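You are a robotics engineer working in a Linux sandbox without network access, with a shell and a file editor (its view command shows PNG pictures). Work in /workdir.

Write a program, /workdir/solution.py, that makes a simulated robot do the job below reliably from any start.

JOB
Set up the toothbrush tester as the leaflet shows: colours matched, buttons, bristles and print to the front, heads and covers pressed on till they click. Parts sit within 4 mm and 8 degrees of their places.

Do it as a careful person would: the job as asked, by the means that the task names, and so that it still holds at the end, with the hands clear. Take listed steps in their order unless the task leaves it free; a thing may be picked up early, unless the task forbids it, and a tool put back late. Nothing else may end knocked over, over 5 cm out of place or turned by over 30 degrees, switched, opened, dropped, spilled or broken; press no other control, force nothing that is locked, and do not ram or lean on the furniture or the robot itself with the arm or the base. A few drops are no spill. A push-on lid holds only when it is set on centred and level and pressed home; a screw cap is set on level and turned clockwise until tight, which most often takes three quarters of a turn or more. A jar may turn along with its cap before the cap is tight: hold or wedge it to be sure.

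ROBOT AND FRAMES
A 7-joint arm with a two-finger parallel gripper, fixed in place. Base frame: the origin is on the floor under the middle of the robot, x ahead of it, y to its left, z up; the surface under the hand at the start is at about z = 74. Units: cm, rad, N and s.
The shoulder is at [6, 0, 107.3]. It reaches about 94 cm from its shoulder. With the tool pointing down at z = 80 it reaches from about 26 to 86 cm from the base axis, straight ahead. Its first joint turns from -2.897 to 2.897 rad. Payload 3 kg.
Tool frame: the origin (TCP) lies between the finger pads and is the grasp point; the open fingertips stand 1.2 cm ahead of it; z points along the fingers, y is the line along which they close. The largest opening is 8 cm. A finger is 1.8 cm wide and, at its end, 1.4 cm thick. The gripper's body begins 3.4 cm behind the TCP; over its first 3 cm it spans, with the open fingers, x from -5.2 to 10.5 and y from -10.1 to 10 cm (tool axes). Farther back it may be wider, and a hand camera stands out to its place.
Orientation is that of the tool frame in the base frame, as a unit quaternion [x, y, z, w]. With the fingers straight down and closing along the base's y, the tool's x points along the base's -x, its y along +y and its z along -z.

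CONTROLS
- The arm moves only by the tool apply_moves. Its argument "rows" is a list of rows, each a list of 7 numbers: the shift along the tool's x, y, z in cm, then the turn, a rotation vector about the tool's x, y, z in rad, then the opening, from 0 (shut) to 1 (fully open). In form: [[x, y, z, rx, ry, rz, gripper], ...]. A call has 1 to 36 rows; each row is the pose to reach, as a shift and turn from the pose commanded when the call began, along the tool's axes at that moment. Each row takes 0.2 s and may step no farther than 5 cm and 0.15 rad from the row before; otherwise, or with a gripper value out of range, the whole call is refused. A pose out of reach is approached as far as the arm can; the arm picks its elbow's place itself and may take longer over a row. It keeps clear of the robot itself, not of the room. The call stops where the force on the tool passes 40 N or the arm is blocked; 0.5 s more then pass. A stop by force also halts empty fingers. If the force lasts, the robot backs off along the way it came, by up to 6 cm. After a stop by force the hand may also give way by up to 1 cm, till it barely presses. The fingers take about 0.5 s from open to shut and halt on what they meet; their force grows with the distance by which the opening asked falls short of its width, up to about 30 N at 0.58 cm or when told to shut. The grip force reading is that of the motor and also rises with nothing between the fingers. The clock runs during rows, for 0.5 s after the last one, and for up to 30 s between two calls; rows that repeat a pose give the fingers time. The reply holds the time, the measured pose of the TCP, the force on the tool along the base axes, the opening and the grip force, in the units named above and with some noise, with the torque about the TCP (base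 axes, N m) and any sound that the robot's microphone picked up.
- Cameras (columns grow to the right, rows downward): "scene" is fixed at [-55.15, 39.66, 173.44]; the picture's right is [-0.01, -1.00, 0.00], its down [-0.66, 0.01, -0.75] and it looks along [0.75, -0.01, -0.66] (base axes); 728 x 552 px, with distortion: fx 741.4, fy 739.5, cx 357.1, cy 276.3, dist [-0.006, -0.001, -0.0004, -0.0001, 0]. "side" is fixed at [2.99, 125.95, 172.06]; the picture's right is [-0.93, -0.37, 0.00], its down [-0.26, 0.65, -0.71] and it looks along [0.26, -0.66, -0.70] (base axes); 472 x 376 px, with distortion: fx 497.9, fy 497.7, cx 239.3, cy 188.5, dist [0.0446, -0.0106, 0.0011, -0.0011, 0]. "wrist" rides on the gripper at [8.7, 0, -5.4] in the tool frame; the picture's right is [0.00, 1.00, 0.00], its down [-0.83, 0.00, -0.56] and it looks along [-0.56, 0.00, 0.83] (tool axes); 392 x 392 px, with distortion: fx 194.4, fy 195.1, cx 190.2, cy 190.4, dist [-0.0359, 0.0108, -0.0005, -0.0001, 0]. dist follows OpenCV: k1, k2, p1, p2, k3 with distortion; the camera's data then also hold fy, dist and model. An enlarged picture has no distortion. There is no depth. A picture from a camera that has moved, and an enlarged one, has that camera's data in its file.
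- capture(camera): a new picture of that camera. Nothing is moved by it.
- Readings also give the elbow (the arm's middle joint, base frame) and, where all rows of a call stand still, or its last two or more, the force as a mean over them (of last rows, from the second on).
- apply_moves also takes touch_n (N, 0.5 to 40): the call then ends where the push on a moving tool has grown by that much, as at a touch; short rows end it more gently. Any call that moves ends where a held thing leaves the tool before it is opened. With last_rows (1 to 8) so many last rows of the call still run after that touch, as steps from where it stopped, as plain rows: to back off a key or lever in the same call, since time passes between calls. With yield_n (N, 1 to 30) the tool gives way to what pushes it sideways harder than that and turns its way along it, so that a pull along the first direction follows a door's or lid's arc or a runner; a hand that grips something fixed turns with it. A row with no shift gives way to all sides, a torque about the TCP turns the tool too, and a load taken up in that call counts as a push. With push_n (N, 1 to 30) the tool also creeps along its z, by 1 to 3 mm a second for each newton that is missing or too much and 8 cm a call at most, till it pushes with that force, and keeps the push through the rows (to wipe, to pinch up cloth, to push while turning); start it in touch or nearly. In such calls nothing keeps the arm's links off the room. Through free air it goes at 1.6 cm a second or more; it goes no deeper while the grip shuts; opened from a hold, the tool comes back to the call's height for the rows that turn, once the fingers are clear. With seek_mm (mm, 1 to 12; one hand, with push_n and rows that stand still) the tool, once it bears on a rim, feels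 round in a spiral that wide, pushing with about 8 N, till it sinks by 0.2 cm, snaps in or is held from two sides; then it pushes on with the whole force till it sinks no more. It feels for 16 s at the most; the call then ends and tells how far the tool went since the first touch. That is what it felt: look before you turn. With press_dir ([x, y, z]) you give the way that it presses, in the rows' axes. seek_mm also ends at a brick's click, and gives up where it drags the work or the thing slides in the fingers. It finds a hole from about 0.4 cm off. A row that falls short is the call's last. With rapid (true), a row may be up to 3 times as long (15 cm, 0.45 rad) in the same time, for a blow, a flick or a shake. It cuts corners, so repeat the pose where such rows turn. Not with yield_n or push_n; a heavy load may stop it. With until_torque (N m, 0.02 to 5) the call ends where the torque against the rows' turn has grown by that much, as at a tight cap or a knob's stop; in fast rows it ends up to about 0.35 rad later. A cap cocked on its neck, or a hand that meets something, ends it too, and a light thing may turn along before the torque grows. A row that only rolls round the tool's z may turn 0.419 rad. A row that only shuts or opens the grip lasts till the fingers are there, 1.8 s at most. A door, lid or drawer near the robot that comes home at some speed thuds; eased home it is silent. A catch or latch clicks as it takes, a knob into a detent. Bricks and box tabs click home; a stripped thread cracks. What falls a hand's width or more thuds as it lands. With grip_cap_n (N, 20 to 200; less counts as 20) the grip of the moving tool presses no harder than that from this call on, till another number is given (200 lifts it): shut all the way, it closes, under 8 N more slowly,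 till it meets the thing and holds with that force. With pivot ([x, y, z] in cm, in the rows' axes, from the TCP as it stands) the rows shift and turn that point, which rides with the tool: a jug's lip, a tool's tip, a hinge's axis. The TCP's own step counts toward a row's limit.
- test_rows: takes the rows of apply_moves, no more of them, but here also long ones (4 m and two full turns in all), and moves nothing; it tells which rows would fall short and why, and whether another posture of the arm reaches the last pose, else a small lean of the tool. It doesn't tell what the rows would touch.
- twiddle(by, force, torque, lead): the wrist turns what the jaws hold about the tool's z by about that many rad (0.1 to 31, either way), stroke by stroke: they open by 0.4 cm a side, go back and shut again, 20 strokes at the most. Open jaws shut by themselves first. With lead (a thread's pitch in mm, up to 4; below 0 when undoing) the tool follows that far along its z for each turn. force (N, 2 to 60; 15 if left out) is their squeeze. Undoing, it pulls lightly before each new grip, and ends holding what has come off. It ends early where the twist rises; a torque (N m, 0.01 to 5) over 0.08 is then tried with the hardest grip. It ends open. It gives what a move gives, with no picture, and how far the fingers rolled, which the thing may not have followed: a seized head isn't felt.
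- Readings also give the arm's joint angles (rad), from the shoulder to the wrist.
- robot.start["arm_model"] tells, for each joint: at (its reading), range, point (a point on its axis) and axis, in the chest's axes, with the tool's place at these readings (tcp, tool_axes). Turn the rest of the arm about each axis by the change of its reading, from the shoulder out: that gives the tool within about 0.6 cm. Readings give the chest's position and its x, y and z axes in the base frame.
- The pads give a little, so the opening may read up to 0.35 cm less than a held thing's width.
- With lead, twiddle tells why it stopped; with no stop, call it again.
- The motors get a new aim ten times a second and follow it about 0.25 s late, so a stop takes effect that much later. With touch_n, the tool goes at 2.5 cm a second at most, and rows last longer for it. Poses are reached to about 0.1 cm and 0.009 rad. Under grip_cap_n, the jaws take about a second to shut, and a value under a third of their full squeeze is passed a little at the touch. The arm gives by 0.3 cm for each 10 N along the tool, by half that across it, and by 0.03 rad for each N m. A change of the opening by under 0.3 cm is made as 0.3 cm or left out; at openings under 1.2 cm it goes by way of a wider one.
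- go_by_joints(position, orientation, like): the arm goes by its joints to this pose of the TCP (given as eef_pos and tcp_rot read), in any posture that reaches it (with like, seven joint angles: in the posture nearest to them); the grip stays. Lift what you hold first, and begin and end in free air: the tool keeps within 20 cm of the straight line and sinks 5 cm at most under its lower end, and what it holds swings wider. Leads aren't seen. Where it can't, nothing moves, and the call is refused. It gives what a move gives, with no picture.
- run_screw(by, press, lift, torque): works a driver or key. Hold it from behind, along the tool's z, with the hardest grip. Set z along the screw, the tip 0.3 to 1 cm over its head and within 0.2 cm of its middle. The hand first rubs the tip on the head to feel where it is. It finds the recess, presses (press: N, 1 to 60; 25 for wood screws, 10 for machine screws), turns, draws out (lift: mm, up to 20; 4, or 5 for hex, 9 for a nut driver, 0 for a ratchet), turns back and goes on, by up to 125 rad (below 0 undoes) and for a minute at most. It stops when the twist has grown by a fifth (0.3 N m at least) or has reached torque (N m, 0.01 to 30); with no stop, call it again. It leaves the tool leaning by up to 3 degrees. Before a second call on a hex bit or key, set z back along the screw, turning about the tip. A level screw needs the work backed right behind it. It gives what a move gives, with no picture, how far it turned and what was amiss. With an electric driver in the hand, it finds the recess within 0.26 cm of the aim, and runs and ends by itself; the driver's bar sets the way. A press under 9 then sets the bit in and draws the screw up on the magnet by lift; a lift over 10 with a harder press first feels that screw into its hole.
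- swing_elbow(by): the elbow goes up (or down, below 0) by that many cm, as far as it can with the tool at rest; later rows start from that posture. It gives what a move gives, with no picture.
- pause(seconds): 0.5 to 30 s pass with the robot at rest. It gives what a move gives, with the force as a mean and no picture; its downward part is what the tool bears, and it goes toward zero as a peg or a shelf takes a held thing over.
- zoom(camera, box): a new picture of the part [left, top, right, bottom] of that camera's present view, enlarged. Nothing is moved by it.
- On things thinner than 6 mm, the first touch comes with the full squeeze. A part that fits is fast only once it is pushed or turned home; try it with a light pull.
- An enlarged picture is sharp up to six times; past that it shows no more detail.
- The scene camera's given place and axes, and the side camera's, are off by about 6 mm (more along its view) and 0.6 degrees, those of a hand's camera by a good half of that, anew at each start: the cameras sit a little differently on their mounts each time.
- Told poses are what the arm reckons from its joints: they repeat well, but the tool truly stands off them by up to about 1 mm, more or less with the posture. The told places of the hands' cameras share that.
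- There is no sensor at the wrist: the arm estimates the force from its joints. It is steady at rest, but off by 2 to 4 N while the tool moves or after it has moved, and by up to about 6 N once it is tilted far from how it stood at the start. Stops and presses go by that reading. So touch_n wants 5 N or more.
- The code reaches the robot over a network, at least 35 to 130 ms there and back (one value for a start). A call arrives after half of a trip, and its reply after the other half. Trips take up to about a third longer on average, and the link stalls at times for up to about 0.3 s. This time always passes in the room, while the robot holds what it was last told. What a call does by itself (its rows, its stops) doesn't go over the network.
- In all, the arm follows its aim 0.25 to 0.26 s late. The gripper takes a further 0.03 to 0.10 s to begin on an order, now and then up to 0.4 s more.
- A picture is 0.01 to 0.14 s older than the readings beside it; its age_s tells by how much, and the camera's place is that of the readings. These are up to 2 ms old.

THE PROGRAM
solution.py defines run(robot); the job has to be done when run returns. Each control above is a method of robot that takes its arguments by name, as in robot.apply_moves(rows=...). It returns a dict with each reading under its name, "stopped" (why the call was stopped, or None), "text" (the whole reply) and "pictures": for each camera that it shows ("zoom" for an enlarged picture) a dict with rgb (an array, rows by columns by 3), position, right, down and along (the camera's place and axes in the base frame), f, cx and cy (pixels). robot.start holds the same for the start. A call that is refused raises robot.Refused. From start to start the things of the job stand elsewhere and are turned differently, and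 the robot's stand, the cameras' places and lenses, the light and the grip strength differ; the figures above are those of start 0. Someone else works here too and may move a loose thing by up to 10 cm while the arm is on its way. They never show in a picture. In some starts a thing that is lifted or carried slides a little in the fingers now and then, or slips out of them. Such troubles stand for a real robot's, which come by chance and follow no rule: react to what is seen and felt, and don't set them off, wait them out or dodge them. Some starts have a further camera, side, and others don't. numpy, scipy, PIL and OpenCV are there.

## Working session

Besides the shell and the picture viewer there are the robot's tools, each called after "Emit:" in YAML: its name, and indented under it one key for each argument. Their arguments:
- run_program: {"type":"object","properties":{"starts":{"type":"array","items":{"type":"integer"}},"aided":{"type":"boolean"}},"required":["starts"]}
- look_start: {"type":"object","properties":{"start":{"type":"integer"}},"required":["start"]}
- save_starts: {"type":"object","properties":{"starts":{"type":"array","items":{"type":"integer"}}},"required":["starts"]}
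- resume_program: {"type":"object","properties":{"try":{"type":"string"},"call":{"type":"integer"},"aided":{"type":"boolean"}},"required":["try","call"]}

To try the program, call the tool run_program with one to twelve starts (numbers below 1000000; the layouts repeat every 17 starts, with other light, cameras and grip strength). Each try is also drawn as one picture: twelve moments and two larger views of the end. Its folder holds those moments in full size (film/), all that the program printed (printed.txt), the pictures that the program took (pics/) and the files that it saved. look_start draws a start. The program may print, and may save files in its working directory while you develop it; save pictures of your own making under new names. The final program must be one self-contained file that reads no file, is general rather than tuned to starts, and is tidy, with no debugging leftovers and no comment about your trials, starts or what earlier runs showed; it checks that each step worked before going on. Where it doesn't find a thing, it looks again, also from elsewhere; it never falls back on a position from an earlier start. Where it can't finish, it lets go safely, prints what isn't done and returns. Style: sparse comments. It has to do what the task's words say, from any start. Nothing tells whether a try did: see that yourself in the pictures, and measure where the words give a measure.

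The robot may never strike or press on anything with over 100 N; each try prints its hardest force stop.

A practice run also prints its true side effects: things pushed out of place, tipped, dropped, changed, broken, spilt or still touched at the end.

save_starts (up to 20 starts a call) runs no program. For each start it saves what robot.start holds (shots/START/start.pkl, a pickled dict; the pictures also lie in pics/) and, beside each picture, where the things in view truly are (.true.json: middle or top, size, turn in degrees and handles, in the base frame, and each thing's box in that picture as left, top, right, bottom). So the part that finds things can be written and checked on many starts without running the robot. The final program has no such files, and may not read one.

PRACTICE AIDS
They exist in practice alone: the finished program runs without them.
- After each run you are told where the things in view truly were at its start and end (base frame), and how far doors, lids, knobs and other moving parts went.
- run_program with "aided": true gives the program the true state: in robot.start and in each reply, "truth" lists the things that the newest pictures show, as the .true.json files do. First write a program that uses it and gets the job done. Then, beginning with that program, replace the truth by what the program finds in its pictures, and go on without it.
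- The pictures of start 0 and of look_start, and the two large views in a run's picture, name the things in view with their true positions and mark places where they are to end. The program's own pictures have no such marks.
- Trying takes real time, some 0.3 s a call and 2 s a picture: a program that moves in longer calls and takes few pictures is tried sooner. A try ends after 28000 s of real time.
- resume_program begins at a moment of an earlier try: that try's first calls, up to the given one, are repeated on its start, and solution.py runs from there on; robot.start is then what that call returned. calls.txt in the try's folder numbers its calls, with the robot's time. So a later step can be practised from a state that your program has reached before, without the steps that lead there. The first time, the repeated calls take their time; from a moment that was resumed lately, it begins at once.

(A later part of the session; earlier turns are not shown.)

```bash
cd /workdir; cat src/1_*.py src/2_*.py src/3_*.py
```

```text
"""Sets up the toothbrush tester as its leaflet shows: cradles, handles, heads, covers, back card.

Lengths are in cm and poses are 4x4 matrices. A thing's origin is the middle of its foot, with z up and its
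front towards -y.
"""
from dataclasses import dataclass, replace
from functools import cache, lru_cache
from itertools import product, takewhile

import cv2
import numpy as np
from scipy import ndimage, optimize
from scipy.spatial import ConvexHull
from scipy.spatial.distance import cdist
from scipy.spatial.transform import Rotation

X, Y, Z = np.eye(3)
TABLE = 74.0
COLOURS = ("teal", "pink", "black")


class Trouble(Exception):
    """A step did not work."""


# ---------------------------------------------------------------- geometry

def pose(p=(0, 0, 0), R=None):
    T = np.eye(4)
    T[:3, 3] = p
    if R is not None:
        T[:3, :3] = R
    return T


def turn(w):
    return cv2.Rodrigues(np.asarray(w, float))[0]


def rotvec(R):
    return Rotation.from_matrix(R[:3, :3]).as_rotvec()


def standing(x, y, z, yaw):
    return pose((x, y, z), turn(yaw * Z))


def shifted(T, d):
    return pose(T[:3, 3] + d, T[:3, :3])


def inverse(T):
    return pose(-T[:3, :3].T @ T[:3, 3], T[:3, :3].T)


def apply(T, points):
    return np.asarray(points, float) @ T[:3, :3].T + T[:3, 3]


def yaw_of(T):
    return np.arctan2(T[1, 0], T[0, 0])


def wrap(a, period=2 * np.pi):
    return (a + period / 2) % period - period / 2


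def norm(v):
    return np.linalg.norm(v, axis=-1)


def unit(v):
    return v / norm(v)


def angle(a, b):
    return np.arccos(np.clip(unit(a) @ unit(b), -1, 1))


def down(yaw, tilt=0.0):
    """Tool axes with the camera's side towards yaw; a positive tilt swings the fingers towards that side."""
    return turn(yaw * Z) @ np.diag([1.0, -1, -1]) @ turn(tilt * Y)


def lean_of(R):
    """How far the fingers lean from straight down, for one set of tool axes or many."""
    return np.arccos(np.clip(-R[..., 2, 2], -1, 1))


def twist_of(R):
    """The yaw that is left of tool axes once their lean is taken out."""
    return np.arctan2(R[..., 1, 0] + R[..., 0, 1], R[..., 0, 0] - R[..., 1, 1])


def swing_of(R):
    axis = np.cross(-Z, R[:3, 2])
    return axis / max(norm(axis), 1e-9) * lean_of(R)


def box(xs, ys, zs):
    return np.array([[x, y, z] for x in xs for y in ys for z in zs], float)


def slab(a, b, z0, z1):
    return box((-a, a), (-b, b), (z0, z1))


def rounded(a, b, r, z, n=5):
    t = np.linspace(0, np.pi / 2, n)
    quarter = np.c_[a - r + r * np.cos(t), b - r + r * np.sin(t), np.full(n, z)]
    return np.vstack([quarter * (i, j, 1) for i in (-1, 1) for j in (-1, 1)])


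def lathe(*rings):
    t = np.linspace(0, 2 * np.pi, 32, endpoint=False)
    return np.vstack([np.c_[r * np.cos(t), r * np.sin(t), np.full(len(t), z)] for z, r in rings])


def disc(z, *rings):
    """Rings (y, radius) about a level axis that runs from front to back at height z."""
    return lathe(*rings)[:, [0, 2, 1]] + z * Z


# ---------------------------------------------------------------- the things

@dataclass
class Shape:
    solids: list            # convex pieces as (vertices, ink); ink None is the thing's own colour
    marks: tuple = ()       # flat marks as (vertices, ink, outward normal)

    def __post_init__(self):
        self.vertices = np.vstack([v for v, _ in self.solids])
        self.skin = np.vstack([skin(v) for v, _ in self.solids])
        self.planes = [np.unique(ConvexHull(v).equations.round(4), axis=0) for v, _ in self.solids]


def skin(vertices, step=0.9):
    """Points all over the surface of a convex piece."""
    points = []
    for a, b, c in vertices[ConvexHull(vertices).simplices]:
        n = int(max(norm(a - b), norm(b - c), norm(c - a)) / step) + 1
        i, j = np.triu_indices(n + 1)
        points.append(a + np.outer(j / n, b - a) + np.outer(i / n, c - b))
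    points = np.vstack(points)
    points = points[np.argsort(-norm(points - vertices.mean(0)))]
    return points[np.unique(np.round(points / (0.6 * step)), axis=0, return_index=True)[1]]


POCKETS = (-7.8, 0.0, 7.8)
SOCKETS = {"handle": (-6.2, 0, 6.2), "head": (-5.5, 0, 5.5)}
ROUND = ("handle", "head")
SHAPES = {
    "plinth": Shape([(slab(12.49, 5.98, 0.3, 3), None)],
                    [(slab(10.05, 0.17, 2.93, 2.93) + (0, 4.6, 0), "black", Z)]
                    + [(slab(2.08, 2.48, 2.96, 2.96) + (u, -1.2, 0), "black", Z) for u in POCKETS]
                    + [(rounded(2.64, 0.76, 0.7, -6)[:, [0, 2, 1]] + (u, 0, 1.64), "white", -Y) for u in POCKETS]),
    "cradle": Shape([(np.vstack([rounded(2.0 - cut, 2.4 - cut, 0.22 - cut, z) for cut, z in
                                 ((0.1, 0), (0, 0.17), (0, 2.02), (0.09, 2.13), (0.2, 2.2))]), None),
                     (np.vstack([slab(0.5, 0.3, 2.2, 3.1), slab(0.4, 0.2, 3.1, 3.2)]), None)]),
    "handle": Shape([(lathe((0, 1.3), (0.2, 1.35), (6.7, 1.35), (12.4, 1.145), (13.0, 0.79)), None),
                     (lathe((13.0, 0.19), (14.66, 0.19), (14.8, 0.1)), "steel")],
                    [(disc(9.5, (-1.26, 0.52)), "white", -Y)]
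                    + [(disc(z, (-1.37, 0.135)), "white", -Y) for z in (5.78, 6.58, 7.38)]),
    "head": Shape([(lathe((0, 0.72), (1.14, 0.72), (1.99, 0.66), (3.59, 0.4)), None),
                   (lathe((3.59, 0.4), (5.9, 0.28)), None),
                   (disc(6.3, (0.3, 0.61), (-0.3, 0.61)), None),
                   (disc(6.3, (-0.3, 0.56), (-0.89, 0.56)), "bristle")],
                  [(disc(6.3, (-0.91, 0.31)), "sky", -Y)]),
    "cover": Shape([(np.vstack([rounded(half, half, r, z) for half, r, z in
                                ((0.95, 0.46, 0), (0.95, 0.46, 1.75), (0.86, 0.39, 1.95), (0.65, 0.28, 2.1))]), None)],
                   [(box((-0.4, 0.4), (-0.95,), (z - 0.075, z + 0.075)) @ side.T, "black", side @ -Y)
                    for side in (turn(k * np.pi / 2 * Z) for k in range(4)) for z in (0.8, 1.3)]
                   + [(slab(0.665, 0.665, 0.11, 0.11), "black", -Z)]),
    "card": Shape([(slab(10, 0.15, 0, 14), None)]),
    "handle holder": Shape([(slab(9.5, 3, 0, 3.4), None)]),
    "head holder": Shape([(slab(8.5, 2.5, 0, 1.2), None)]
                         + [(lathe((1.2, 0.18), (2.6, 0.18)) + u * X, "steel") for u in SOCKETS["head"]]),
    "poster holder": Shape([(slab(11.25, 3, 0, 2.6), None)]),
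    "leaflet": Shape([(np.array([[x, y, z] for x in (-21, 21) for y, z in ((0, 0), (0.4, 0), (14.1, 26.5), (14.5, 26.3))]),
                       None)]),
}


def finger_pieces(opening):
    """The fingers' outline in the tool frame."""
    h = opening / 2
    pad = box((-0.95, 0.95), (h - 0.05, h + 1.45), (-1.1, 1.25))
    shank = np.vstack([box((-1.0, 1.0), (h + 0.5, h + 1.6), (-0.2,)), box((-1.3, 1.3), (h + 0.6, h + 2.9), (-3.6,))])
    return [piece * (1, side, 1) for piece in (pad, shank) for side in (-1, 1)]


@dataclass(eq=False)
class Thing:
    kind: str
    ink: str
    T: np.ndarray = None
    base: "Thing" = None    # what it belongs on
    seat: tuple = None      # its place there
    done: bool = False
    clicked: bool = False
    fallen: bool = False    # it may lie any way up
    faced: bool = True      # it is known which side is its front
    lost: np.ndarray = None     # its pose when it slipped out of the hand
    refuted: tuple = ()     # places where a close look did not find it
    shunned: tuple = ()     # grasps that came to nothing
    tries: int = 0
    shape: Shape = None

    def __post_init__(self):
        self.shape = self.shape or SHAPES[self.kind]

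    @property
    def name(self):
        return f"{self.ink} {self.kind}" if self.ink in COLOURS else self.kind

    def points(self, T=None):
        return apply(self.T if T is None else T, self.shape.vertices)

    def middle(self, T=None):
        points = self.points(T)
        return (points.min(0) + points.max(0)) / 2

    @property
    def size(self):
        return np.ptp(self.shape.vertices, axis=0).max()

    def resting(self, R):
        """The pose with these axes in which the thing touches the table at the origin."""
        return pose((0, 0, TABLE - (self.shape.vertices @ R[2]).min()), R)

    def mishaps(self, hold):
        return sum(norm(rotvec(inverse(hold) @ T)) < 0.2 for T in self.shunned)

    def pieces(self):
        return [apply(self.T, vertices) for vertices, _ in self.shape.solids]

    def hides(self, eye, points):
        """Which of the points lie behind this thing, seen from the eye."""
        eye, points = apply(inverse(self.T), eye), apply(inverse(self.T), points)
        hidden = np.zeros(len(points), bool)
        for planes in self.shape.planes:
            start, end = planes[:, :3] @ eye + planes[:, 3] - 0.12, points @ planes[:, :3].T + planes[:, 3] - 0.12
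            t = start / np.where(abs(start - end) < 1e-9, 1e-9, start - end)
            enter, leave = np.where(start > 0, t, 0).max(1), np.where((start <= 0) & (end > 0), t, 1).min(1)
            hidden |= (enter < leave) & ~((start > 0) & (end > 0)).any(1)
        return hidden

# ---------------------------------------------------------------- pictures

CAMERA = pose((8.67, 0, -5.34), turn(-0.5971 * Y) @ turn(np.pi / 2 * Z))
INKS = {
    "teal": (-1, 0.8, 0.2), "pink": (1, -1, 0), "blue": (-0.5, -0.5, 1), "sky": (-1, 0, 1),
    "black": (-0.33, -0.33, -0.33), "grey": (-0.33, -0.33, -0.33), "white": (0.4, 0.4, 0.2),
}


class View:
    """A picture, with its camera's pose and what of the hand is in the way."""

    def __init__(self, picture, camera, blinds=()):
        self.rgb = np.asarray(picture["rgb"])[..., :3].astype(np.float32)
        self.smooth = cv2.GaussianBlur(self.rgb, (0, 0), 0.9)
        self.f, self.centre = picture["f"], np.array([picture["cx"], picture["cy"]])
        self.camera = camera
        self.size = np.array(self.rgb.shape[1::-1])
        self.blind = self.draw(blinds, grow=2 + int(self.f / 150))

    def project(self, points):
        q = (points - self.camera[:3, 3]) @ self.camera[:3, :3]
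        return self.centre + self.f * q[..., :2] / np.maximum(q[..., 2:], 0.3)

    def on_level(self, pixels, z):
        pixels = np.asarray(pixels, float)
        rays = np.concatenate([(pixels - self.centre) / self.f, np.ones_like(pixels[..., :1])], -1) @ self.camera[:3, :3].T
        return self.camera[:3, 3] + rays * (z - self.camera[2, 3]) / np.minimum(rays[..., 2:], -1e-3)

    def draw(self, pieces, grow=0):
        mask = np.zeros(self.rgb.shape[:2], np.uint8)
        for piece in pieces:
            corners = np.clip(self.project(piece), -1e4, 1e4) * 16
            cv2.fillConvexPoly(mask, cv2.convexHull(corners.astype(np.int32)), 1, shift=4)
        if grow:
            mask = cv2.dilate(mask, cv2.getStructuringElement(cv2.MORPH_ELLIPSE, (2 * grow + 1,) * 2))
        return mask > 0

    def sample(self, pixels, image=None):
        pixels = np.asarray(pixels, np.float32).reshape(-1, *np.shape(pixels)[-2:])
        return cv2.remap(self.smooth if image is None else image, pixels, None, cv2.INTER_CUBIC,
                         borderMode=cv2.BORDER_REPLICATE)

    def shows(self, pixels, border=3):
        inside = ((pixels >= border) & (pixels < self.size - border)).all(-1)
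        col, row = np.clip(pixels, 0, self.size - 1).astype(int).T
        return inside & ~self.blind[row, col]

    def scale(self, point):
        return self.f / ((point - self.camera[:3, 3]) @ self.camera[:3, 2])


def rim(view, vertices, T, step):
    """Points along the outline of a convex piece, their outward normals in the picture, and that outline."""
    pixels = view.project(apply(T, vertices))
    a = cv2.convexHull(pixels.astype(np.float32), returnPoints=False)[:, 0]
    b = np.roll(a, -1)
    run = pixels[b] - pixels[a]
    length = np.maximum(norm(run), 1e-6)
    normals = np.c_[run[:, 1], -run[:, 0]] / length[:, None]
    normals *= np.sign(((pixels[a] - pixels[a].mean(0)) * normals).sum())
    n = int(np.clip(length.sum() / step, 8, 400))
    # A board that is seen edge-on shows its place only by its two ends, so these count for more.
    edge_on = len(vertices) == 8 and cv2.contourArea(pixels[a].astype(np.float32)) < 0.02 * length.sum() ** 2
    tips = edge_on & (length > 2) & (length < 0.04 * length.sum())
    length = np.where(tips, 0.2 * length.sum(), length)
    ends = np.cumsum(length)
    along = (np.arange(n) + 0.5) * ends[-1] / n
    k = np.searchsorted(ends, along)
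    t = 1 - (ends[k] - along) / length[k]
    t = np.where(tips[k], 0.35 + 0.3 * t, t)[:, None]
    return vertices[a[k]] * (1 - t) + vertices[b[k]] * t, normals[k], (pixels[a], normals)


def outline(view, thing, T, others=(), step=5):
    """The edges of a thing that the view should show, as (points in the thing's frame, normals, ink)."""
    rims = [rim(view, vertices, T, step) for vertices, _ in thing.shape.solids]
    edges = []
    for i, ((points, normals, _), (_, ink)) in enumerate(zip(rims, thing.shape.solids)):
        pixels = view.project(apply(T, points))
        keep = view.shows(pixels)
        for j, (_, _, (corners, sides)) in enumerate(rims):
            if j != i:
                keep &= ((pixels + 1.5 * normals) @ sides.T - (corners * sides).sum(1)).max(1) > 0.5
        edges.append((points[keep], normals[keep], ink or thing.ink))
    for vertices, ink, normal in thing.shape.marks:
        if angle(T[:3, :3] @ normal, view.camera[:3, 3] - apply(T, vertices.mean(0))) < 1.25:
            points, normals, _ = rim(view, vertices, T, step * 0.6)
            keep = view.shows(view.project(apply(T, points)))
            edges.append((points[keep], normals[keep], ink))
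    for other in others:
        seen = [~other.hides(view.camera[:3, 3], apply(T, points)) for points, _, _ in edges]
        edges = [(points[keep], normals[keep], ink) for (points, normals, ink), keep in zip(edges, seen)]
    return [edge for edge in edges if len(edge[0])]


def in_front(view, thing, T, others):
    """Those of the other things that may hide some of this one."""
    pixels = view.project(thing.points(T))
    low, high = pixels.min(0) - 15, pixels.max(0) + 15
    spans = [(other, view.project(other.points())) for other in others if other is not thing]
    return [other for other, span in spans if (span.max(0) > low).all() and (span.min(0) < high).all()]


def find_edges(view, pixels, normals, ink, reach):
    """Searches along each normal for the edge of a patch of that ink; gives its offset and how clear it is."""
    offsets = np.arange(-np.ceil(reach) - 3, np.ceil(reach) + 3.1, 0.5)
    spots = pixels[:, None] + normals[:, None] * offsets[:, None]
    side = 1.3 * normals[:, None, ::-1] * (1, -1)
    profile = (view.sample(spots) + view.sample(spots + side) + view.sample(spots - side)) / 3
    slope = np.gradient(profile, axis=1) * 2
    steep = norm(slope) / np.sqrt(3)
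    fall = np.maximum(-slope @ np.array(INKS.get(ink, (0, 0, 0))), 0.35 * steep)
    level = profile.mean(2) + 15
    score = np.sqrt(fall / level) * np.exp(-0.5 * (offsets / (0.8 * reach + 0.5)) ** 2)
    score[:, :6] = score[:, -6:] = 0
    rows = np.arange(len(pixels))[:, None]
    near = score.argmax(1)[:, None].clip(4, len(offsets) - 5) + np.arange(-3, 4)
    best = near[rows, steep[rows, near].argmax(1)[:, None]]
    a, b, c = (steep[rows, best + k][:, 0] for k in (-1, 0, 1))
    offset = offsets[best[:, 0]] + 0.5 * np.clip(0.5 * (a - c) / np.minimum(a - 2 * b + c, -1e-6), -1, 1)
    clear = np.clip((fall / level)[rows, near].max(1) / 0.012 - 0.5, 0, 1) * (b >= np.maximum(a, c))
    return offset, clear


def matches(view, thing, T, reach, others=()):
    """Pairs the thing's outline with edges in the picture: points, normals, found pixels and weights."""
    found = []
    for points, normals, ink in outline(view, thing, T, others):
        pixels = view.project(apply(T, points))
        offset, clear = find_edges(view, pixels, normals, ink, reach)
        found.append((points, normals, pixels + normals * offset[:, None], clear))
    if not found:
        return np.zeros((0, 3)), np.zeros((0, 2)), np.zeros((0, 2)), np.zeros(0)
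    return tuple(np.concatenate(part) for part in zip(*found))


@dataclass
class Fit:
    T: np.ndarray
    met: int        # points of the outline that lie on an edge in the pictures
    missed: int

    @property
    def share(self):
        return self.met / max(self.met + self.missed, 25)


def fit(views, thing, T, slack, reach, others=(), frame=None):
    """Fits the thing's outline to the views, from pose T. slack is how far it may be off along and about the
    axes of frame (by default the room's axes at its middle), and reach how far its edges may be."""
    frame = pose(thing.middle(T)) if frame is None else frame
    local = inverse(frame) @ T
    scales = [max(view.scale(thing.middle(T)), 0) for view in views]
    prior = 1 / np.append(np.maximum(slack, 1e-5), 0.2 + 0.01 * min(scales)) ** 2
    screens = [in_front(view, thing, T, others) for view in views]
    x = np.zeros(7)
    for share in (1, 1, 0.6, 0.35, 0.2, 0.1, 0, 0):
        spans = [np.clip(share * reach * scale, 2 + 0.03 * scale, 70) for scale in scales]
        pairs = [matches(view, thing, T, span, screen) for view, span, screen in zip(views, spans, screens)]
        for _ in range(4):
            H, g, met = np.diag(prior), -prior * x, []
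            for view, span, scale, (points, normals, found, clear) in zip(views, spans, scales, pairs):
                world = apply(T, points)
                pixels = view.project(world)
                miss = ((found - pixels) * normals).sum(1) - x[6]
                depth = (world - view.camera[:3, 3]) @ view.camera[:3, 2]
                pull = np.c_[view.f * normals, -((pixels - view.centre) * normals).sum(1)] / depth[:, None]
                pull = pull @ view.camera[:3, :3].T @ frame[:3, :3]
                J = np.c_[pull, np.cross(apply(inverse(frame), world) - x[:3], pull), np.ones(len(miss))]
                weight = 0.25 * clear / (1 + (miss / (0.35 * span)) ** 2) ** 2 / max(1, 0.2 * span) ** 2
                H += J.T @ (J * weight[:, None])
                g += J.T @ (miss * weight)
                met.append((clear > 0.3) & (abs(miss) < 1.0 + 0.012 * scale))
            x += np.linalg.solve(H, g)
            T = frame @ pose(x[:3], turn(x[3:6])) @ local
    met = np.concatenate(met)
    return Fit(T, int(met.sum()), int((~met).sum()))


def fit_held(view, part, tool, grip, opening, others, far=False):
    """Fits a part between the fingers; it counts as having slid only if that agrees clearly better."""
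    fingers = Thing("fingers", "grey", tool, shape=Shape([(piece, None) for piece in finger_pieces(opening)]))
    settings = dict(others=[*others, fingers], frame=tool)
    if part.kind == "card":
        return fit([view], part, tool @ grip, (0.1, 0.05, 0.1, 0.01, 0.005, 0.01), 0.3, **settings)
    spin = 0.03 if part.kind in ROUND else 0.005
    still = fit([view], part, tool @ grip, (0.04, 0.04, 0.04, 0.005, 0.005, spin), 0.1, **settings)
    slides = [(0, 0)]
    if far:
        slides = [(swing, drop) for swing in np.linspace(-0.6, 0.6, 7) for drop in np.arange(-0.7, 3.6, 0.7)]
    elif still.share < 0.85:
        slides = [(swing, drop) for swing in (0, -0.2, 0.2) for drop in (0, 0.5, 1.0)]
    starts = [shifted(tool @ pose(R=turn(swing * Y)) @ grip, -drop * Z) for swing, drop in slides]
    slid = best_fit([view], part, starts, (0.4, 0.05, 0.4, 0.01, 0.1, 3 * spin), 0.4, **settings)
    return slid if slid.share > still.share + 0.05 else still


def best_fit(views, thing, starts, *settings, **options):
    fits = [fit(views, thing, T, *settings, **options) for T in starts]
    return max(fits, key=lambda found: (thing.points(found.T)[:, 2].min() > TABLE - 0.4, found.met - found.missed))
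```

```bash
cd /workdir; cat src/4_*.py src/5_*.py src/6_*.py
```

```text
# ---------------------------------------------------------------- finding things

# Bounds of brightness, log(red / green) and log(blue / green), all relative to the table.
TONES = {
    "teal": ((0.15, 1.4), (-9, -0.45), (-0.1, 0.32)),
    "pink": ((0.35, 2.0), (0.22, 9), (0.05, 0.4)),
    "blue": ((0.15, 1.0), (-9, 0.0), (0.36, 9)),
    "sky": ((0.6, 2.0), (-0.7, -0.09), (0.08, 0.45)),
    "white": ((1.2, 9), (-0.11, 0.09), (-0.07, 0.16)),
    "black": ((-9, 0.43), (-0.3, 0.2), (-0.03, 0.3)),
    "grey": ((0.15, 0.7), (-0.22, 0.12), (0.04, 0.28)),
    "table": ((0.62, 1.35), (-0.12, 0.12), (-0.1, 0.11)),
}


@lru_cache(200)
def ink_map(view, ink, local=False):
    """How well each pixel agrees with an ink, from 0 to 1."""
    colour = view.smooth / np.median(view.smooth[~view.blind], 0)
    log, bright = np.log(colour + 0.03), colour.mean(2)
    if local:
        around = cv2.medianBlur(np.clip(bright[::4, ::4] * 100, 0, 255).astype(np.uint8), 15)
        bright = bright / np.clip(cv2.resize(around, view.size) / 100, 0.92, 1.25)
    tones = bright, log[..., 0] - log[..., 1], log[..., 2] - log[..., 1]
    return np.prod([np.clip(np.minimum(tone - low, high - tone) / soft + 0.5, 0, 1)
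                    for tone, (low, high), soft in zip(tones, TONES[ink], (0.16, 0.1, 0.08))], 0)


def probes(thing, rest):
    """Points that show the thing's ink from above, and points just round it, for a thing at that pose."""
    if thing.kind in ("leaflet", "card"):
        half, low, high, lean = (21, 1, 26.5, 0.53) if thing.kind == "leaflet" else (10, 5, 14, 0)
        board = rest @ pose(R=np.c_[X, Y, Z + lean * Y])
        across, up = np.linspace(1 - half, half - 1, 8), np.linspace(low, high - 1, 5)
        around = box((-half - 2, half + 2), (0,), up), box(across[::2], (0,), (-2, high + 2))
        return apply(board, box(across, (0,), up)), apply(board, np.vstack(around))
    body = thing.shape.solids[0][0] if thing.kind == "cradle" else np.vstack([v for v, ink in thing.shape.solids if not ink])
    middle, half = (body.max(0) + body.min(0)) / 2, np.ptp(body, axis=0) / 2
    counts = np.clip(half + 0.25, 1, 6).astype(int)
    steps = [np.linspace(-1, 1, n) * max(0.55 * h, h - 0.9) * (n > 1) for h, n in zip(half, counts)]
    inner, body = apply(rest, box(*steps) + middle), apply(rest, body)
    top = body[:, 2].max()
    inner[:, 2] += (top - inner[:, 2]) * (0.6 if top < TABLE + 4 else 0.15)
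    corners = cv2.boxPoints(cv2.minAreaRect(body[:, :2].astype(np.float32)))
    outer = []
    for a, b in zip(corners, np.roll(corners, 1, 0)):
        away = unit((a + b) / 2 - corners.mean(0)) * (0.8 + 0.3 * min(top - TABLE, 3))
        outer += [(*(a + t * (b - a) + away), inner[:, 2].mean()) for t in (0.15, 0.5, 0.85)]
    return inner, np.array(outer)


def patch(centre, radius, step):
    span = np.arange(-radius, radius + 0.01, step)
    return box(centre[0] + span, centre[1] + span, (0,))


def search(views, thing, rests, spots, others):
    """Tries the thing at all spots, resting in each of the given ways; gives the best pose and its score."""
    known = [(other, piece) for other in others for piece in other.pieces()]
    alike = [piece for other, piece in known if other.kind == "leaflet" or other.ink == thing.ink
             or (thing.ink == "black" and other.ink == "grey" and other.kind != thing.kind + " holder")]
    inks, rings = [], []
    for view in views:
        ink = ring = np.where(view.draw(alike, grow=3), 0.15, ink_map(view, thing.ink, thing.kind == "cradle"))
        if thing.kind in ("cradle", "cover"):
            ring = np.maximum(ink, (1 - ink_map(view, "table")) * ~view.draw([piece for _, piece in known], grow=3))
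        inks.append(np.dstack([ink * ~view.blind, ~view.blind]).astype(np.float32))
        rings.append(np.dstack([ring * ~view.blind, ~view.blind]).astype(np.float32))

    def inked(places, points, images):
        total = 0
        for view, image in zip(views, images):
            pixels = view.project(places[:, None] + points).astype(np.float32)
            total += np.vstack([cv2.remap(image, part, None, cv2.INTER_LINEAR).mean(1)
                                for part in np.array_split(pixels, len(pixels) // 30000 + 1)])
        return total[:, 0] / (total[:, 1] + 0.2 * (min(len(views), 5) - total[:, 1]).clip(0))

    level = probes(thing, rests[0])[0].mean(0) * Z
    spots = spots[inked(spots, level[None], [cv2.dilate(image, np.ones((13, 13))) for image in inks]) > 0.3]
    for refuted in thing.refuted:
        spots = spots[norm(spots[:, :2] - refuted[:2]) > 1.5]
    best = None, 0.0
    for rest in rests if len(spots) else ():
        inner, outer = probes(thing, rest)
        places = spots - inner.mean(0) * (1, 1, 0)
        score = inked(places, inner, inks) - inked(places, outer, rings)
        if score.max() > best[1]:
            ties = places[(score > score.max() - 0.03) & (norm(places - places[score.argmax()]) < 3)]
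            best = shifted(rest, ties.mean(0)), score.max()
    return best


# ---------------------------------------------------------------- what stands where

STORED = {"handle": 0.6, "head": 1.2, "card": 0.4}      # height of a part's foot in its holder
STAND = 30                                              # radius of the robot's stand
FLAT = (1.5, 1.5, 0, 0, 0, 0.2)
TIPS = {                                                # turns from upright in which a fallen part may rest
    "cradle": [0 * X, 1.57 * X, 1.57 * Y, 2.7 * X, 2.6 * Y],
    "handle": [tip * X for tip in (0, 1.57, 1.3, 1.85, 0.9)],
    "head": [tip * X for tip in (0, 1.57, 1.3, 1.85)],
    "cover": [0 * X, 1.57 * X, np.pi * X],
    "card": [tip * X for tip in (0, 1.57, -1.57, 1.3, -1.3, 0.6, -0.6)],
}


def likenesses(thing, T):
    """The turns of a thing about its own axis that look much alike."""
    count, period = {"cradle": (2, np.pi), "cover": (2, np.pi / 2), "handle": (16, 2 * np.pi),
                     "head": (8, 2 * np.pi)}.get(thing.kind, (1, 0))
    return [T @ standing(0, 0, 0, k * period / count) for k in range(count)]


def shows_button(views, handle, T):
    """Whether one of the views shows the handle's white button where that pose has it."""
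    for view in views:
        if angle(-T[:3, 1], view.camera[:3, 3] - apply(T, 9.5 * Z)) < 1.25:
            button, body = view.sample(view.project(apply(T, [(0, -1.26, 9.5), (0, -1.26, 10.8)])))[0, :, 1]
            if button > 1.3 * body:
                return True
    return False


class Table:
    """The things of the job, and where they were last seen."""

    def __init__(self):
        self.plinth, self.leaflet = Thing("plinth", "blue"), Thing("leaflet", "white")
        self.holders = {kind: Thing(name + " holder", "grey")
                        for kind, name in (("handle", "handle"), ("head", "head"), ("card", "poster"))}
        self.parts = [Thing("cradle", "white") for _ in POCKETS]
        self.parts += [Thing(kind, ink) for kind in ("handle", "head", "cover") for ink in COLOURS]
        self.parts.append(Thing("card", "sky"))
        self.views = []
        self.edge = None        # a pose on the table's front edge, with y inwards

    def known(self, *but):
        things = self.plinth, self.leaflet, *self.holders.values(), *self.parts
        return [thing for thing in things if thing.T is not None and thing not in but]

    def ground(self, spots, inset=0.0):
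        """The height over the table of the plinth or holder that is under each spot."""
        heights = np.zeros(len(spots))
        for stand in self.known(self.leaflet, *self.parts):
            top = stand.shape.solids[0][0].max(0)
            heights[(abs(apply(inverse(stand.T), spots))[:, :2] < top[:2] - inset).all(1)] = top[2]
        return heights

    def seek(self, views, thing, centre, radius):
        """Looks for an upright thing round a centre; notes its pose if it is there."""
        large = np.ptp(thing.shape.vertices[:, 0]) > 10
        count = 22 if large else 8 if thing.kind == "cradle" else 1
        yaws = np.arctan2(centre[1], centre[0]) - np.pi / 2 + wrap(np.arange(count) * np.pi / count, np.pi)
        rests = [standing(0, 0, TABLE + STORED.get(thing.kind, 0), yaw) for yaw in yaws]
        T, score = search(views, thing, rests, patch(centre, radius, 1.0 if large else 0.45), self.known(thing))
        thing.T = None
        if score > (0.6 if thing.kind == "cover" else 0.33):
            starts = [T] if thing.kind in ROUND else likenesses(thing, T)
            slack = FLAT[:5] + (0 if thing.kind in ROUND else 0.2,)
            found = best_fit(views, thing, starts, slack, 3 if large else 0.7, self.known())
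            thing.T = found.T if found.share > 0.45 else None if large else T
        return thing.T is not None

    def seek_stored(self, views, part):
        """Looks for a part in the sockets of its holder."""
        holder = self.holders[part.kind]
        if holder.T is None:
            return False
        sockets = apply(holder.T, box(SOCKETS[part.kind], (0,), (0,))) * (1, 1, 0)
        rest = pose((0, 0, TABLE + STORED[part.kind]), holder.T[:3, :3])
        T, score = search(views, part, [rest], np.vstack([patch(s, 0.3, 0.15) for s in sockets]), self.known(part))
        part.T = shifted(rest, sockets[norm(sockets - T[:3, 3]).argmin()]) if score > 0.2 else None
        return part.T is not None

    def guesses(self, views, part, spots):
        """For each way that a fallen part may rest, the pose that its colour suggests; the likeliest first."""
        found, heights = [], self.ground(spots)
        in_holder = part.kind in self.holders
        spots = np.vstack([spots[in_holder | (self.ground(spots, 1.5) == 0)], (spots + np.outer(heights, Z))[heights > 0]])
        for tip in TIPS[part.kind]:
            rests = [part.resting(turn(yaw * Z) @ turn(tip)) for yaw in np.arange(24) * np.pi / 12]
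            found.append(search(views, part, rests, spots, self.known(part)))
        return [T for T, score in sorted(found, key=lambda guess: -guess[1]) if score > 0.3]

    def settle(self, views, part):
        """Measures the whole pose of a fallen part in close views; tells whether it is there."""
        starts, pivot = [part.T], pose(part.shape.vertices.mean(0))
        for T in self.guesses(views, part, patch(part.middle(), 3, 0.3)):
            if part.kind in ROUND:
                ends = [T] if T[2, 2] > 0.9 else [T, T @ pivot @ pose(R=turn(np.pi * Y)) @ inverse(pivot)]
                starts += [end @ standing(0, 0, 0, k * np.pi / 2) for end in ends for k in range(4)]
            else:
                middle = pose(part.middle(T))
                yaws = np.arange(12) * np.pi / 6 if part.kind != "card" else (0, np.pi)
                starts += [middle @ standing(0, 0, 0, yaw) @ inverse(middle) @ T for yaw in yaws]
        settings = (1, 1, 0.5, 0.1, 0.1, 0.3), 0.6 + 0.06 * part.size, self.known()
        found = best_fit(views, part, starts, *settings)
        if found.share < 0.9:
            centred = [shifted(T, (part.middle(found.T) - part.middle(T)) * (1, 1, 0)) for T in starts]
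            found = best_fit(views, part, [found.T] + centred, *settings)
        # A cradle's outline is the same either way up, but its peg cannot be sunk in what it rests on.
        peg = apply(found.T, [3.2 * Z])
        if part.kind == "cradle" and peg[0, 2] < TABLE + self.ground(peg)[0] - 0.4:
            found.T = found.T @ pose(2.2 * Z, turn(np.pi * X))
        found = best_fit(views, part, likenesses(part, found.T), (0.5, 0.5, 0.5, 0.2, 0.2, 0.2), 0.4, self.known())
        if found.share > 0.55:
            part.T, part.faced = found.T, part.kind != "handle" or shows_button(views, part, found.T)
        return found.share > 0.55

    def tell_front(self, views, card):
        """Turns the card's pose to agree with its print, which has a dark band at the foot. Its back is plain."""
        view = max(views, key=lambda view: abs(unit(apply(inverse(card.T), view.camera[:3, 3]))[1]))
        reds = []
        for z in (3.0, 7.0, 11.0):
            points = apply(card.T, box(np.arange(-9, 9.1, 0.5), (0,), (z,)))
            free = ~np.any([other.hides(view.camera[:3, 3], points) for other in self.known(card)], 0)
            reds.append(np.median(view.sample(view.project(points[free if free.any() else ~free]))[..., 0]))
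        foot, top = np.array(reds)[::2] < 0.6 * reds[1]
        if (foot or top) != (apply(inverse(card.T), view.camera[:3, 3])[1] < 0):
            card.T = card.T @ standing(0, 0, 0, np.pi)
        swung_round = card.lost is not None and abs(card.T[2, 2]) < 0.3 and card.T[:3, 0] @ card.lost[:3, 0] < 0
        if not foot and (top or swung_round):
            card.T = card.T @ pose(14 * Z, turn(np.pi * Y))

    def take_stock(self, views, held=None):
        """Finds the leaflet, the holders and the loose parts; gives the parts that it could not find."""
        self.views, centre = views, self.plinth.T[:3, 3]
        loose = [part for part in self.parts if not part.done and part is not held]
        for part in loose:
            part.T = None
        self.follow(views, self.leaflet, centre, 60)
        for kind in ("card", "handle", "head", "cradle", "cover"):
            parts = sorted((part for part in loose if part.kind == kind and not part.fallen),
                           key=lambda part: part.ink != "pink")
            holder = self.holders.get(kind)
            if holder and parts and self.seek(views, parts[0], centre, 65):
                self.follow(views, holder, parts[0].T[:3, 3], 8)
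            elif holder and holder.T is not None:
                self.follow(views, holder, holder.T[:3, 3], 14)
            for part in parts:
                if kind not in ROUND or not self.seek_stored(views, part):
                    self.seek(views, part, centre, 65)
        for part in loose:
            if part.fallen:
                part.T = next(iter(self.guesses(views, part, patch(centre, 65, 0.6))), None)
        return [part for part in loose if part.T is None]

    def follow(self, views, thing, centre, radius):
        """Looks for a large thing unless it is seen where it was. It keeps its pose if it is not found."""
        before = thing.T
        if before is None or fit(views, thing, before, (0.2, 0.2, 0, 0, 0, 0.01), 0.3, self.known()).share < 0.6:
            if not self.seek(views, thing, centre, radius):
                thing.T = before

    def bare(self, points):
        """Whether the last wide pictures show the bare table at all these points."""
        seen = np.zeros(len(points))
        for view in self.views:
            pixels = view.project(points)
            seen = np.maximum(seen, view.sample(pixels, ink_map(view, "table"))[0] * view.shows(pixels))
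        return seen > 0.6

    def bears(self, part, T):
        """Whether the table reaches under the whole of the part, were it at T."""
        points = part.points(T)
        corners = cv2.boxPoints(cv2.minAreaRect(points[:, :2].astype(np.float32)))
        return self.bare(np.c_[corners, np.full(4, TABLE)]).all()

    def find_edge(self):
        """Finds the table's front edge, as the clearest long step in colour before the plinth."""
        depths, clearest = np.arange(-45, -8, 0.2), 0.03
        for yaw in np.linspace(-0.2, 0.2, 81):
            frame, steps = self.plinth.T @ standing(0, 0, 0, yaw), []
            for view in self.views:
                pixels = view.project(apply(frame, box(np.arange(-45, 46, 3), depths, (0,))))
                colours = np.log(view.sample(pixels)[0].clip(0) + 5).reshape(-1, len(depths), 3)
                seen = view.shows(pixels).reshape(-1, len(depths))
                steps.append(np.ma.array(norm(colours[:, 2:] - colours[:, :-2]), mask=~(seen[:, 2:] & seen[:, :-2])))
            steps = np.ma.vstack(steps)
            clear = np.where(steps.count(0) > 30, np.ma.median(steps, 0).filled(0), 0)
            if clear.max() > clearest:
                clearest, self.edge = clear.max(), frame @ pose(depths[clear.argmax() + 1] * Y)

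    def gap(self, points):
        """How far a set of points keeps over the table, or else beyond its edge and the robot's stand."""
        over = points[..., 2].min(-1) - TABLE
        if self.edge is None:
            return over
        return np.maximum(over, np.minimum(-apply(inverse(self.edge), points)[..., 1], norm(points[..., :2]) - STAND).min(-1))

    def read_labels(self, view):
        """Gives each part its place, by the colours of the labels on the plinth's front."""
        spots = [view.project(apply(self.plinth.T, box(u + np.linspace(-1.5, 1.5, 7), (-6,), (1.3, 1.5, 1.7))))
                 for u in POCKETS]
        labels = np.log([np.median(view.sample(pixels)[0], 0) + 3 for pixels in spots])
        redness = labels[:, 0] - labels[:, 1]
        teal, black, pink = np.argsort(redness)
        if min(redness[pink] - redness[black], redness[black] - redness[teal]) < 0.2:
            return False
        for k, pocket in enumerate((teal, pink, black)):
            cradle, handle, head, cover = self.parts[k:12:3]
            cradle.base, cradle.seat = self.plinth, (POCKETS[pocket], -1.2, 2.3)
            handle.base, handle.seat = cradle, (0, 0, 2.2)
            head.base, head.seat = handle, (0, 0, 13.0)
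            cover.base, cover.seat = head, (0, -0.3, 5.1)
        self.parts[-1].base, self.parts[-1].seat = self.plinth, (0, 4.6, 1.2)
        return True

# ---------------------------------------------------------------- the arm

# Places from the wrist's centre, along the sixth axis and towards the elbow, and the arm's radius there.
LIMBS = np.array([(0, 0, 5), (4, 0, 5.3), (8, 0, 5.3), (9, 7, 3.5), (8.5, 13, 3.5), (5, 18, 5), (0, 22, 6), (0, 30, 7)])


class Arm:
    """Moves the tool, keeps track of where it is and was told to be, and models the arm's reach."""

    def __init__(self, robot):
        self.robot = robot
        self.sounds = []
        self.read(robot.start)
        self.aim = self.at.copy()
        self.width = min(self.opening, 8.0)
        model = robot.start["arm_model"]
        chest = pose(robot.start["chest position"], np.array(robot.start["chest axes"]).T)
        self.zero, self.limits = np.array(model["at"]), np.array(model["range"])
        self.pivots = apply(chest, model["point"])
        self.axes = np.array([unit(chest[:3, :3] @ axis) for axis in model["axis"]])
        self.tool = chest @ pose(model["tcp"], Rotation.from_matrix(np.array(model["tool_axes"]).T).as_matrix())

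    def read(self, reply):
        self.at = pose(reply["eef_pos"], Rotation.from_quat(reply["tcp_rot"]).as_matrix())
        self.joints = np.array(reply["joint angles"])
        self.opening, self.force = reply["opening"], np.array(reply["force"])
        if reply.get("heard"):
            self.sounds.append(str(reply["heard"]))
        return reply.get("stopped")

    def chain(self, q):
        T, pivots, axes = np.eye(4), np.empty((7, 3)), np.empty((7, 3))
        for i in range(7):
            pivots[i], axes[i] = apply(T, self.pivots[i]), T[:3, :3] @ self.axes[i]
            R = turn(self.axes[i] * (q[i] - self.zero[i]))
            T = T @ pose(self.pivots[i] - R @ self.pivots[i], R)
        return T @ self.tool, pivots, axes

    def limbs(self, q):
        """Balls that fill the wrist and the forearm, as their centres and radii."""
        _, pivots, axes = self.chain(q)
        back = axes[4] * np.sign(axes[4] @ (pivots[3] - pivots[5]))
        return pivots[5] + LIMBS[:, :2] @ np.array([axes[5], back]), LIMBS[:, 2]

    def bearing(self, T):
        d = T[..., :3, 3] - self.pivots[0]
        return np.arctan2(d[..., 1], d[..., 0])

    def roll(self, T, near=None):
        """What the last joint would read at this pose, were the fingers to point straight down."""
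        near = self.limits[6].mean() if near is None else near
        return near + wrap(self.bearing(T) + np.pi - twist_of(T) - near)

    def solve(self, T):
        """Joint angles, elbow up, that reach the pose with some room to spare; None if there are none."""
        q = np.array([self.bearing(T), 0.3, 0, 1.9, 0, 0.9, self.roll(T)])
        low, high = self.limits[:, 0] + 0.08, self.limits[:, 1] - 0.08
        low[3], high[3] = 0.56, self.limits[3, 1] - 0.02
        middle = self.limits[6].mean()
        for _ in range(40):
            tool, pivots, axes = self.chain(q)
            error = np.r_[(T[:3, 3] - tool[:3, 3]) / 40, cv2.Rodrigues(T[:3, :3] @ tool[:3, :3].T)[0][:, 0]]
            if norm(error) < 2e-3:
                return q if low[6] < q[6] < high[6] else None
            J = np.vstack([np.cross(axes, tool[:3, 3] - pivots).T / 40, axes.T]) * (1, 1, 0, 1, 1, 1, 1)
            step = J.T @ np.linalg.solve(J @ J.T + 1e-3 * np.eye(6), error)
            q = q + step / max(1, norm(step) / 0.5)
            q = np.r_[np.clip(q, low, high)[:6], middle + wrap(q[6] - middle)]
        return None

    def line(self, A, B, step=4.0, ease=False):
        """Poses from A to B; the tool turns the way round that the last joint allows."""
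        swing_a, yaw_a, swing_b, yaw_b = swing_of(A), twist_of(A), swing_of(B), twist_of(B)
        spin, sweep = wrap(yaw_b - yaw_a), self.bearing(B) - self.bearing(A)
        if abs(spin - sweep) > 0.4:
            first, last = (self.roll(T, None if q is None else q[6]) for T, q in ((A, self.solve(A)), (B, self.solve(B))))
            spin = sweep - last + first
        rows = max(norm(B[:3, 3] - A[:3, 3]) / step, (abs(spin) + norm(swing_b - swing_a)) / 0.13)
        n = max(1, int(np.ceil(rows * (1.3 if ease else 1))))
        ts = np.arange(1, n + 1) / n
        if ease:
            ts = ts - 0.28 * np.sin(2 * np.pi * ts) / (2 * np.pi)
        return [pose(A[:3, 3] + t * (B[:3, 3] - A[:3, 3]),
                     turn(swing_a + t * (swing_b - swing_a)) @ down(yaw_a + t * spin)) for t in ts]

    def follow(self, poses, **options):
        """Runs the tool through the poses; tells whether it got through without a stop."""
        for i in range(0, len(poses), 36):
            steps = [inverse(self.aim) @ T for T in poses[i:i + 36]]
            turns = [rotvec(step) for step in steps]
            for k in range(1, len(turns)):
                if norm(turns[k] - turns[k - 1]) > 3:
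                    turns[k] = turns[k] - 2 * np.pi * unit(turns[k])
            rows = [[*map(float, step[:3, 3]), *map(float, w), self.width / 8] for step, w in zip(steps, turns)]
            stopped = self.read(self.robot.apply_moves(rows=rows, **options))
            self.aim = pose(poses[i:i + 36][-1][:3, 3], turn(rotvec(poses[i:i + 36][-1])))
            if stopped:
                same_axes = norm(rotvec(inverse(self.at) @ self.aim)) < 0.015 and "measured" not in stopped
                self.aim = pose(self.at[:3, 3], (self.aim if same_axes else self.at)[:3, :3])
                return False
        return True

    def through(self, stations, step=3.6):
        """Free moves along straight lines, to rest at the last station."""
        poses = [self.aim]
        for T in stations:
            poses += self.line(poses[-1], T, step, ease=True)
        arrived = self.follow(poses[1:] + poses[-1:])
        off = inverse(self.at) @ self.aim
        if norm(off[:3, 3]) > 0.35 or norm(rotvec(off)) > 0.02:
            self.aim = self.at.copy()
        off = inverse(self.at) @ stations[-1]
        return arrived and norm(off[:3, 3]) < 0.8 and norm(rotvec(off)) < 0.04

    def by_joints(self, T, like):
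        stopped = self.read(self.robot.go_by_joints(position=T[:3, 3].tolist(), like=like.tolist(),
                                                    orientation=Rotation.from_matrix(T[:3, :3]).as_quat().tolist()))
        self.aim = self.at.copy() if stopped else T
        return not stopped

    def raise_elbow(self):
        """Brings the elbow, which drifts as the tool travels, back up to where the model has it."""
        start, goal = self.joints, self.solve(self.aim)
        if goal is None or abs(goal - start)[6] > 2:
            return True
        count = int(abs(goal - start).max() / 0.4 + 0.7)
        try:
            return all(self.by_joints(self.aim, start + (goal - start) * (k + 1) / count) for k in range(count))
        except self.robot.Refused:
            return True

    def shift(self, d, step=1.0, **options):
        return self.follow(self.line(self.aim, shifted(self.aim, d), step) + [shifted(self.aim, d)], **options)

    def trim(self, T, step=0.8, **options):
        """A short move that takes the measured pose, rather than the commanded one, to T."""
        target = pose(self.aim[:3, 3] + T[:3, 3] - self.at[:3, 3], T[:3, :3] @ self.at[:3, :3].T @ self.aim[:3, :3])
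        return self.follow(self.line(self.aim, target, step) + [target], **options)

    def press(self, poses, **options):
        """Runs the tool through the poses while it finds its own height by pressing down."""
        self.follow(poses, press_dir=[float(v) for v in -self.aim[2, :3]], **options)
        self.aim = pose(self.at[:3, 3], self.aim[:3, :3])

    def jaws(self, width, rows=3, **options):
        self.width = float(np.clip(width, 0, 8))
        self.follow([self.aim] * rows, **options)


class Eye:
    """The wrist camera."""

    def __init__(self, arm):
        self.arm = arm
        self.mount = CAMERA.copy()
        self.lens = arm.robot.capture(camera="wrist")["pictures"]["wrist"]

    def zoom(self, frame, held=False):
        picture = self.arm.robot.zoom(camera="wrist", box=[int(v) for v in frame])["pictures"]["zoom"]
        axes = np.stack([picture["right"], picture["down"], picture["along"]], 1)
        tool = pose(self.arm.at[:3, 3], Rotation.from_matrix(axes @ CAMERA[:3, :3].T).as_matrix())
        hand = [box((-3, 2.0), (-10, 10), (-5, -3.4))] + ([] if held else finger_pieces(self.arm.opening))
        view = View(picture, tool @ self.mount, [apply(tool, piece) for piece in hand])
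        view.tool = tool
        return view

    def wide(self, load=()):
        view = self.zoom((0, 0, *self.lens["rgb"].shape[1::-1]))
        view.blind |= view.draw(load, grow=6)
        return view

    def shoot(self, points, margin=0.5, held=False):
        """An enlarged picture that just takes in these points."""
        q = apply(inverse(self.arm.at @ self.mount), points)
        depth = np.maximum(q[:, 2:], 1)
        pixels = self.lens["f"] * q[:, :2] / depth + (self.lens["cx"], self.lens["cy"])
        size = np.array(self.lens["rgb"].shape[1::-1])
        low, high = np.clip(pixels.min(0), 0, size), np.clip(pixels.max(0), 0, size)
        half = np.clip((high - low).max() / 2 + 3 + margin * self.lens["f"] / depth.mean(), size.max() / 12, size.min() / 2)
        middle = np.clip((low + high) / 2, half, size - half)
        return self.zoom((*(middle - half), *(middle + half)), held)

    def station(self, target, yaw, elevation, distance):
        """The tool pose from which the camera sees the target a little above the fingers."""
        R = down(yaw, elevation - 1.13)
        sight = np.array([np.cos(yaw) * np.cos(elevation), np.sin(yaw) * np.cos(elevation), np.sin(elevation)])
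        return pose(target + distance * sight - R @ CAMERA[:3, 3], R)

    def calibrate(self, views, plinth):
        """Finds how the camera really sits on the hand, and the plinth's pose, from views of the plinth's top."""
        start = plinth.T

        def place(x):
            for view in views:
                view.camera = view.tool @ CAMERA @ pose(x[:3], turn(x[3:6]))
            return start @ standing(*x[6:10])

        def misses(x):
            T = place(x)
            edges = [(((found - view.project(apply(T, points))) * normals).sum(1) - x[10]) * clear
                     for view, (points, normals, found, clear) in zip(views, pairs)]
            return np.concatenate(edges + [x[:3] / 0.5, x[3:6] / 0.01, x[10:] / 0.3])

        x = np.zeros(11)
        for reach in (20, 14, 9, 5, 3, 2):
            pairs = [matches(view, plinth, place(x), reach) for view in views]
            result = optimize.least_squares(misses, x, loss="cauchy", f_scale=reach / 4,
                                            x_scale=[1] * 3 + [0.03] * 3 + [1] * 3 + [0.05, 10])
            x = result.x
        plinth.T = place(x)
        self.mount = CAMERA @ pose(x[:3], turn(x[3:6]))
        return np.median(abs(result.fun[result.fun != 0]))
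```

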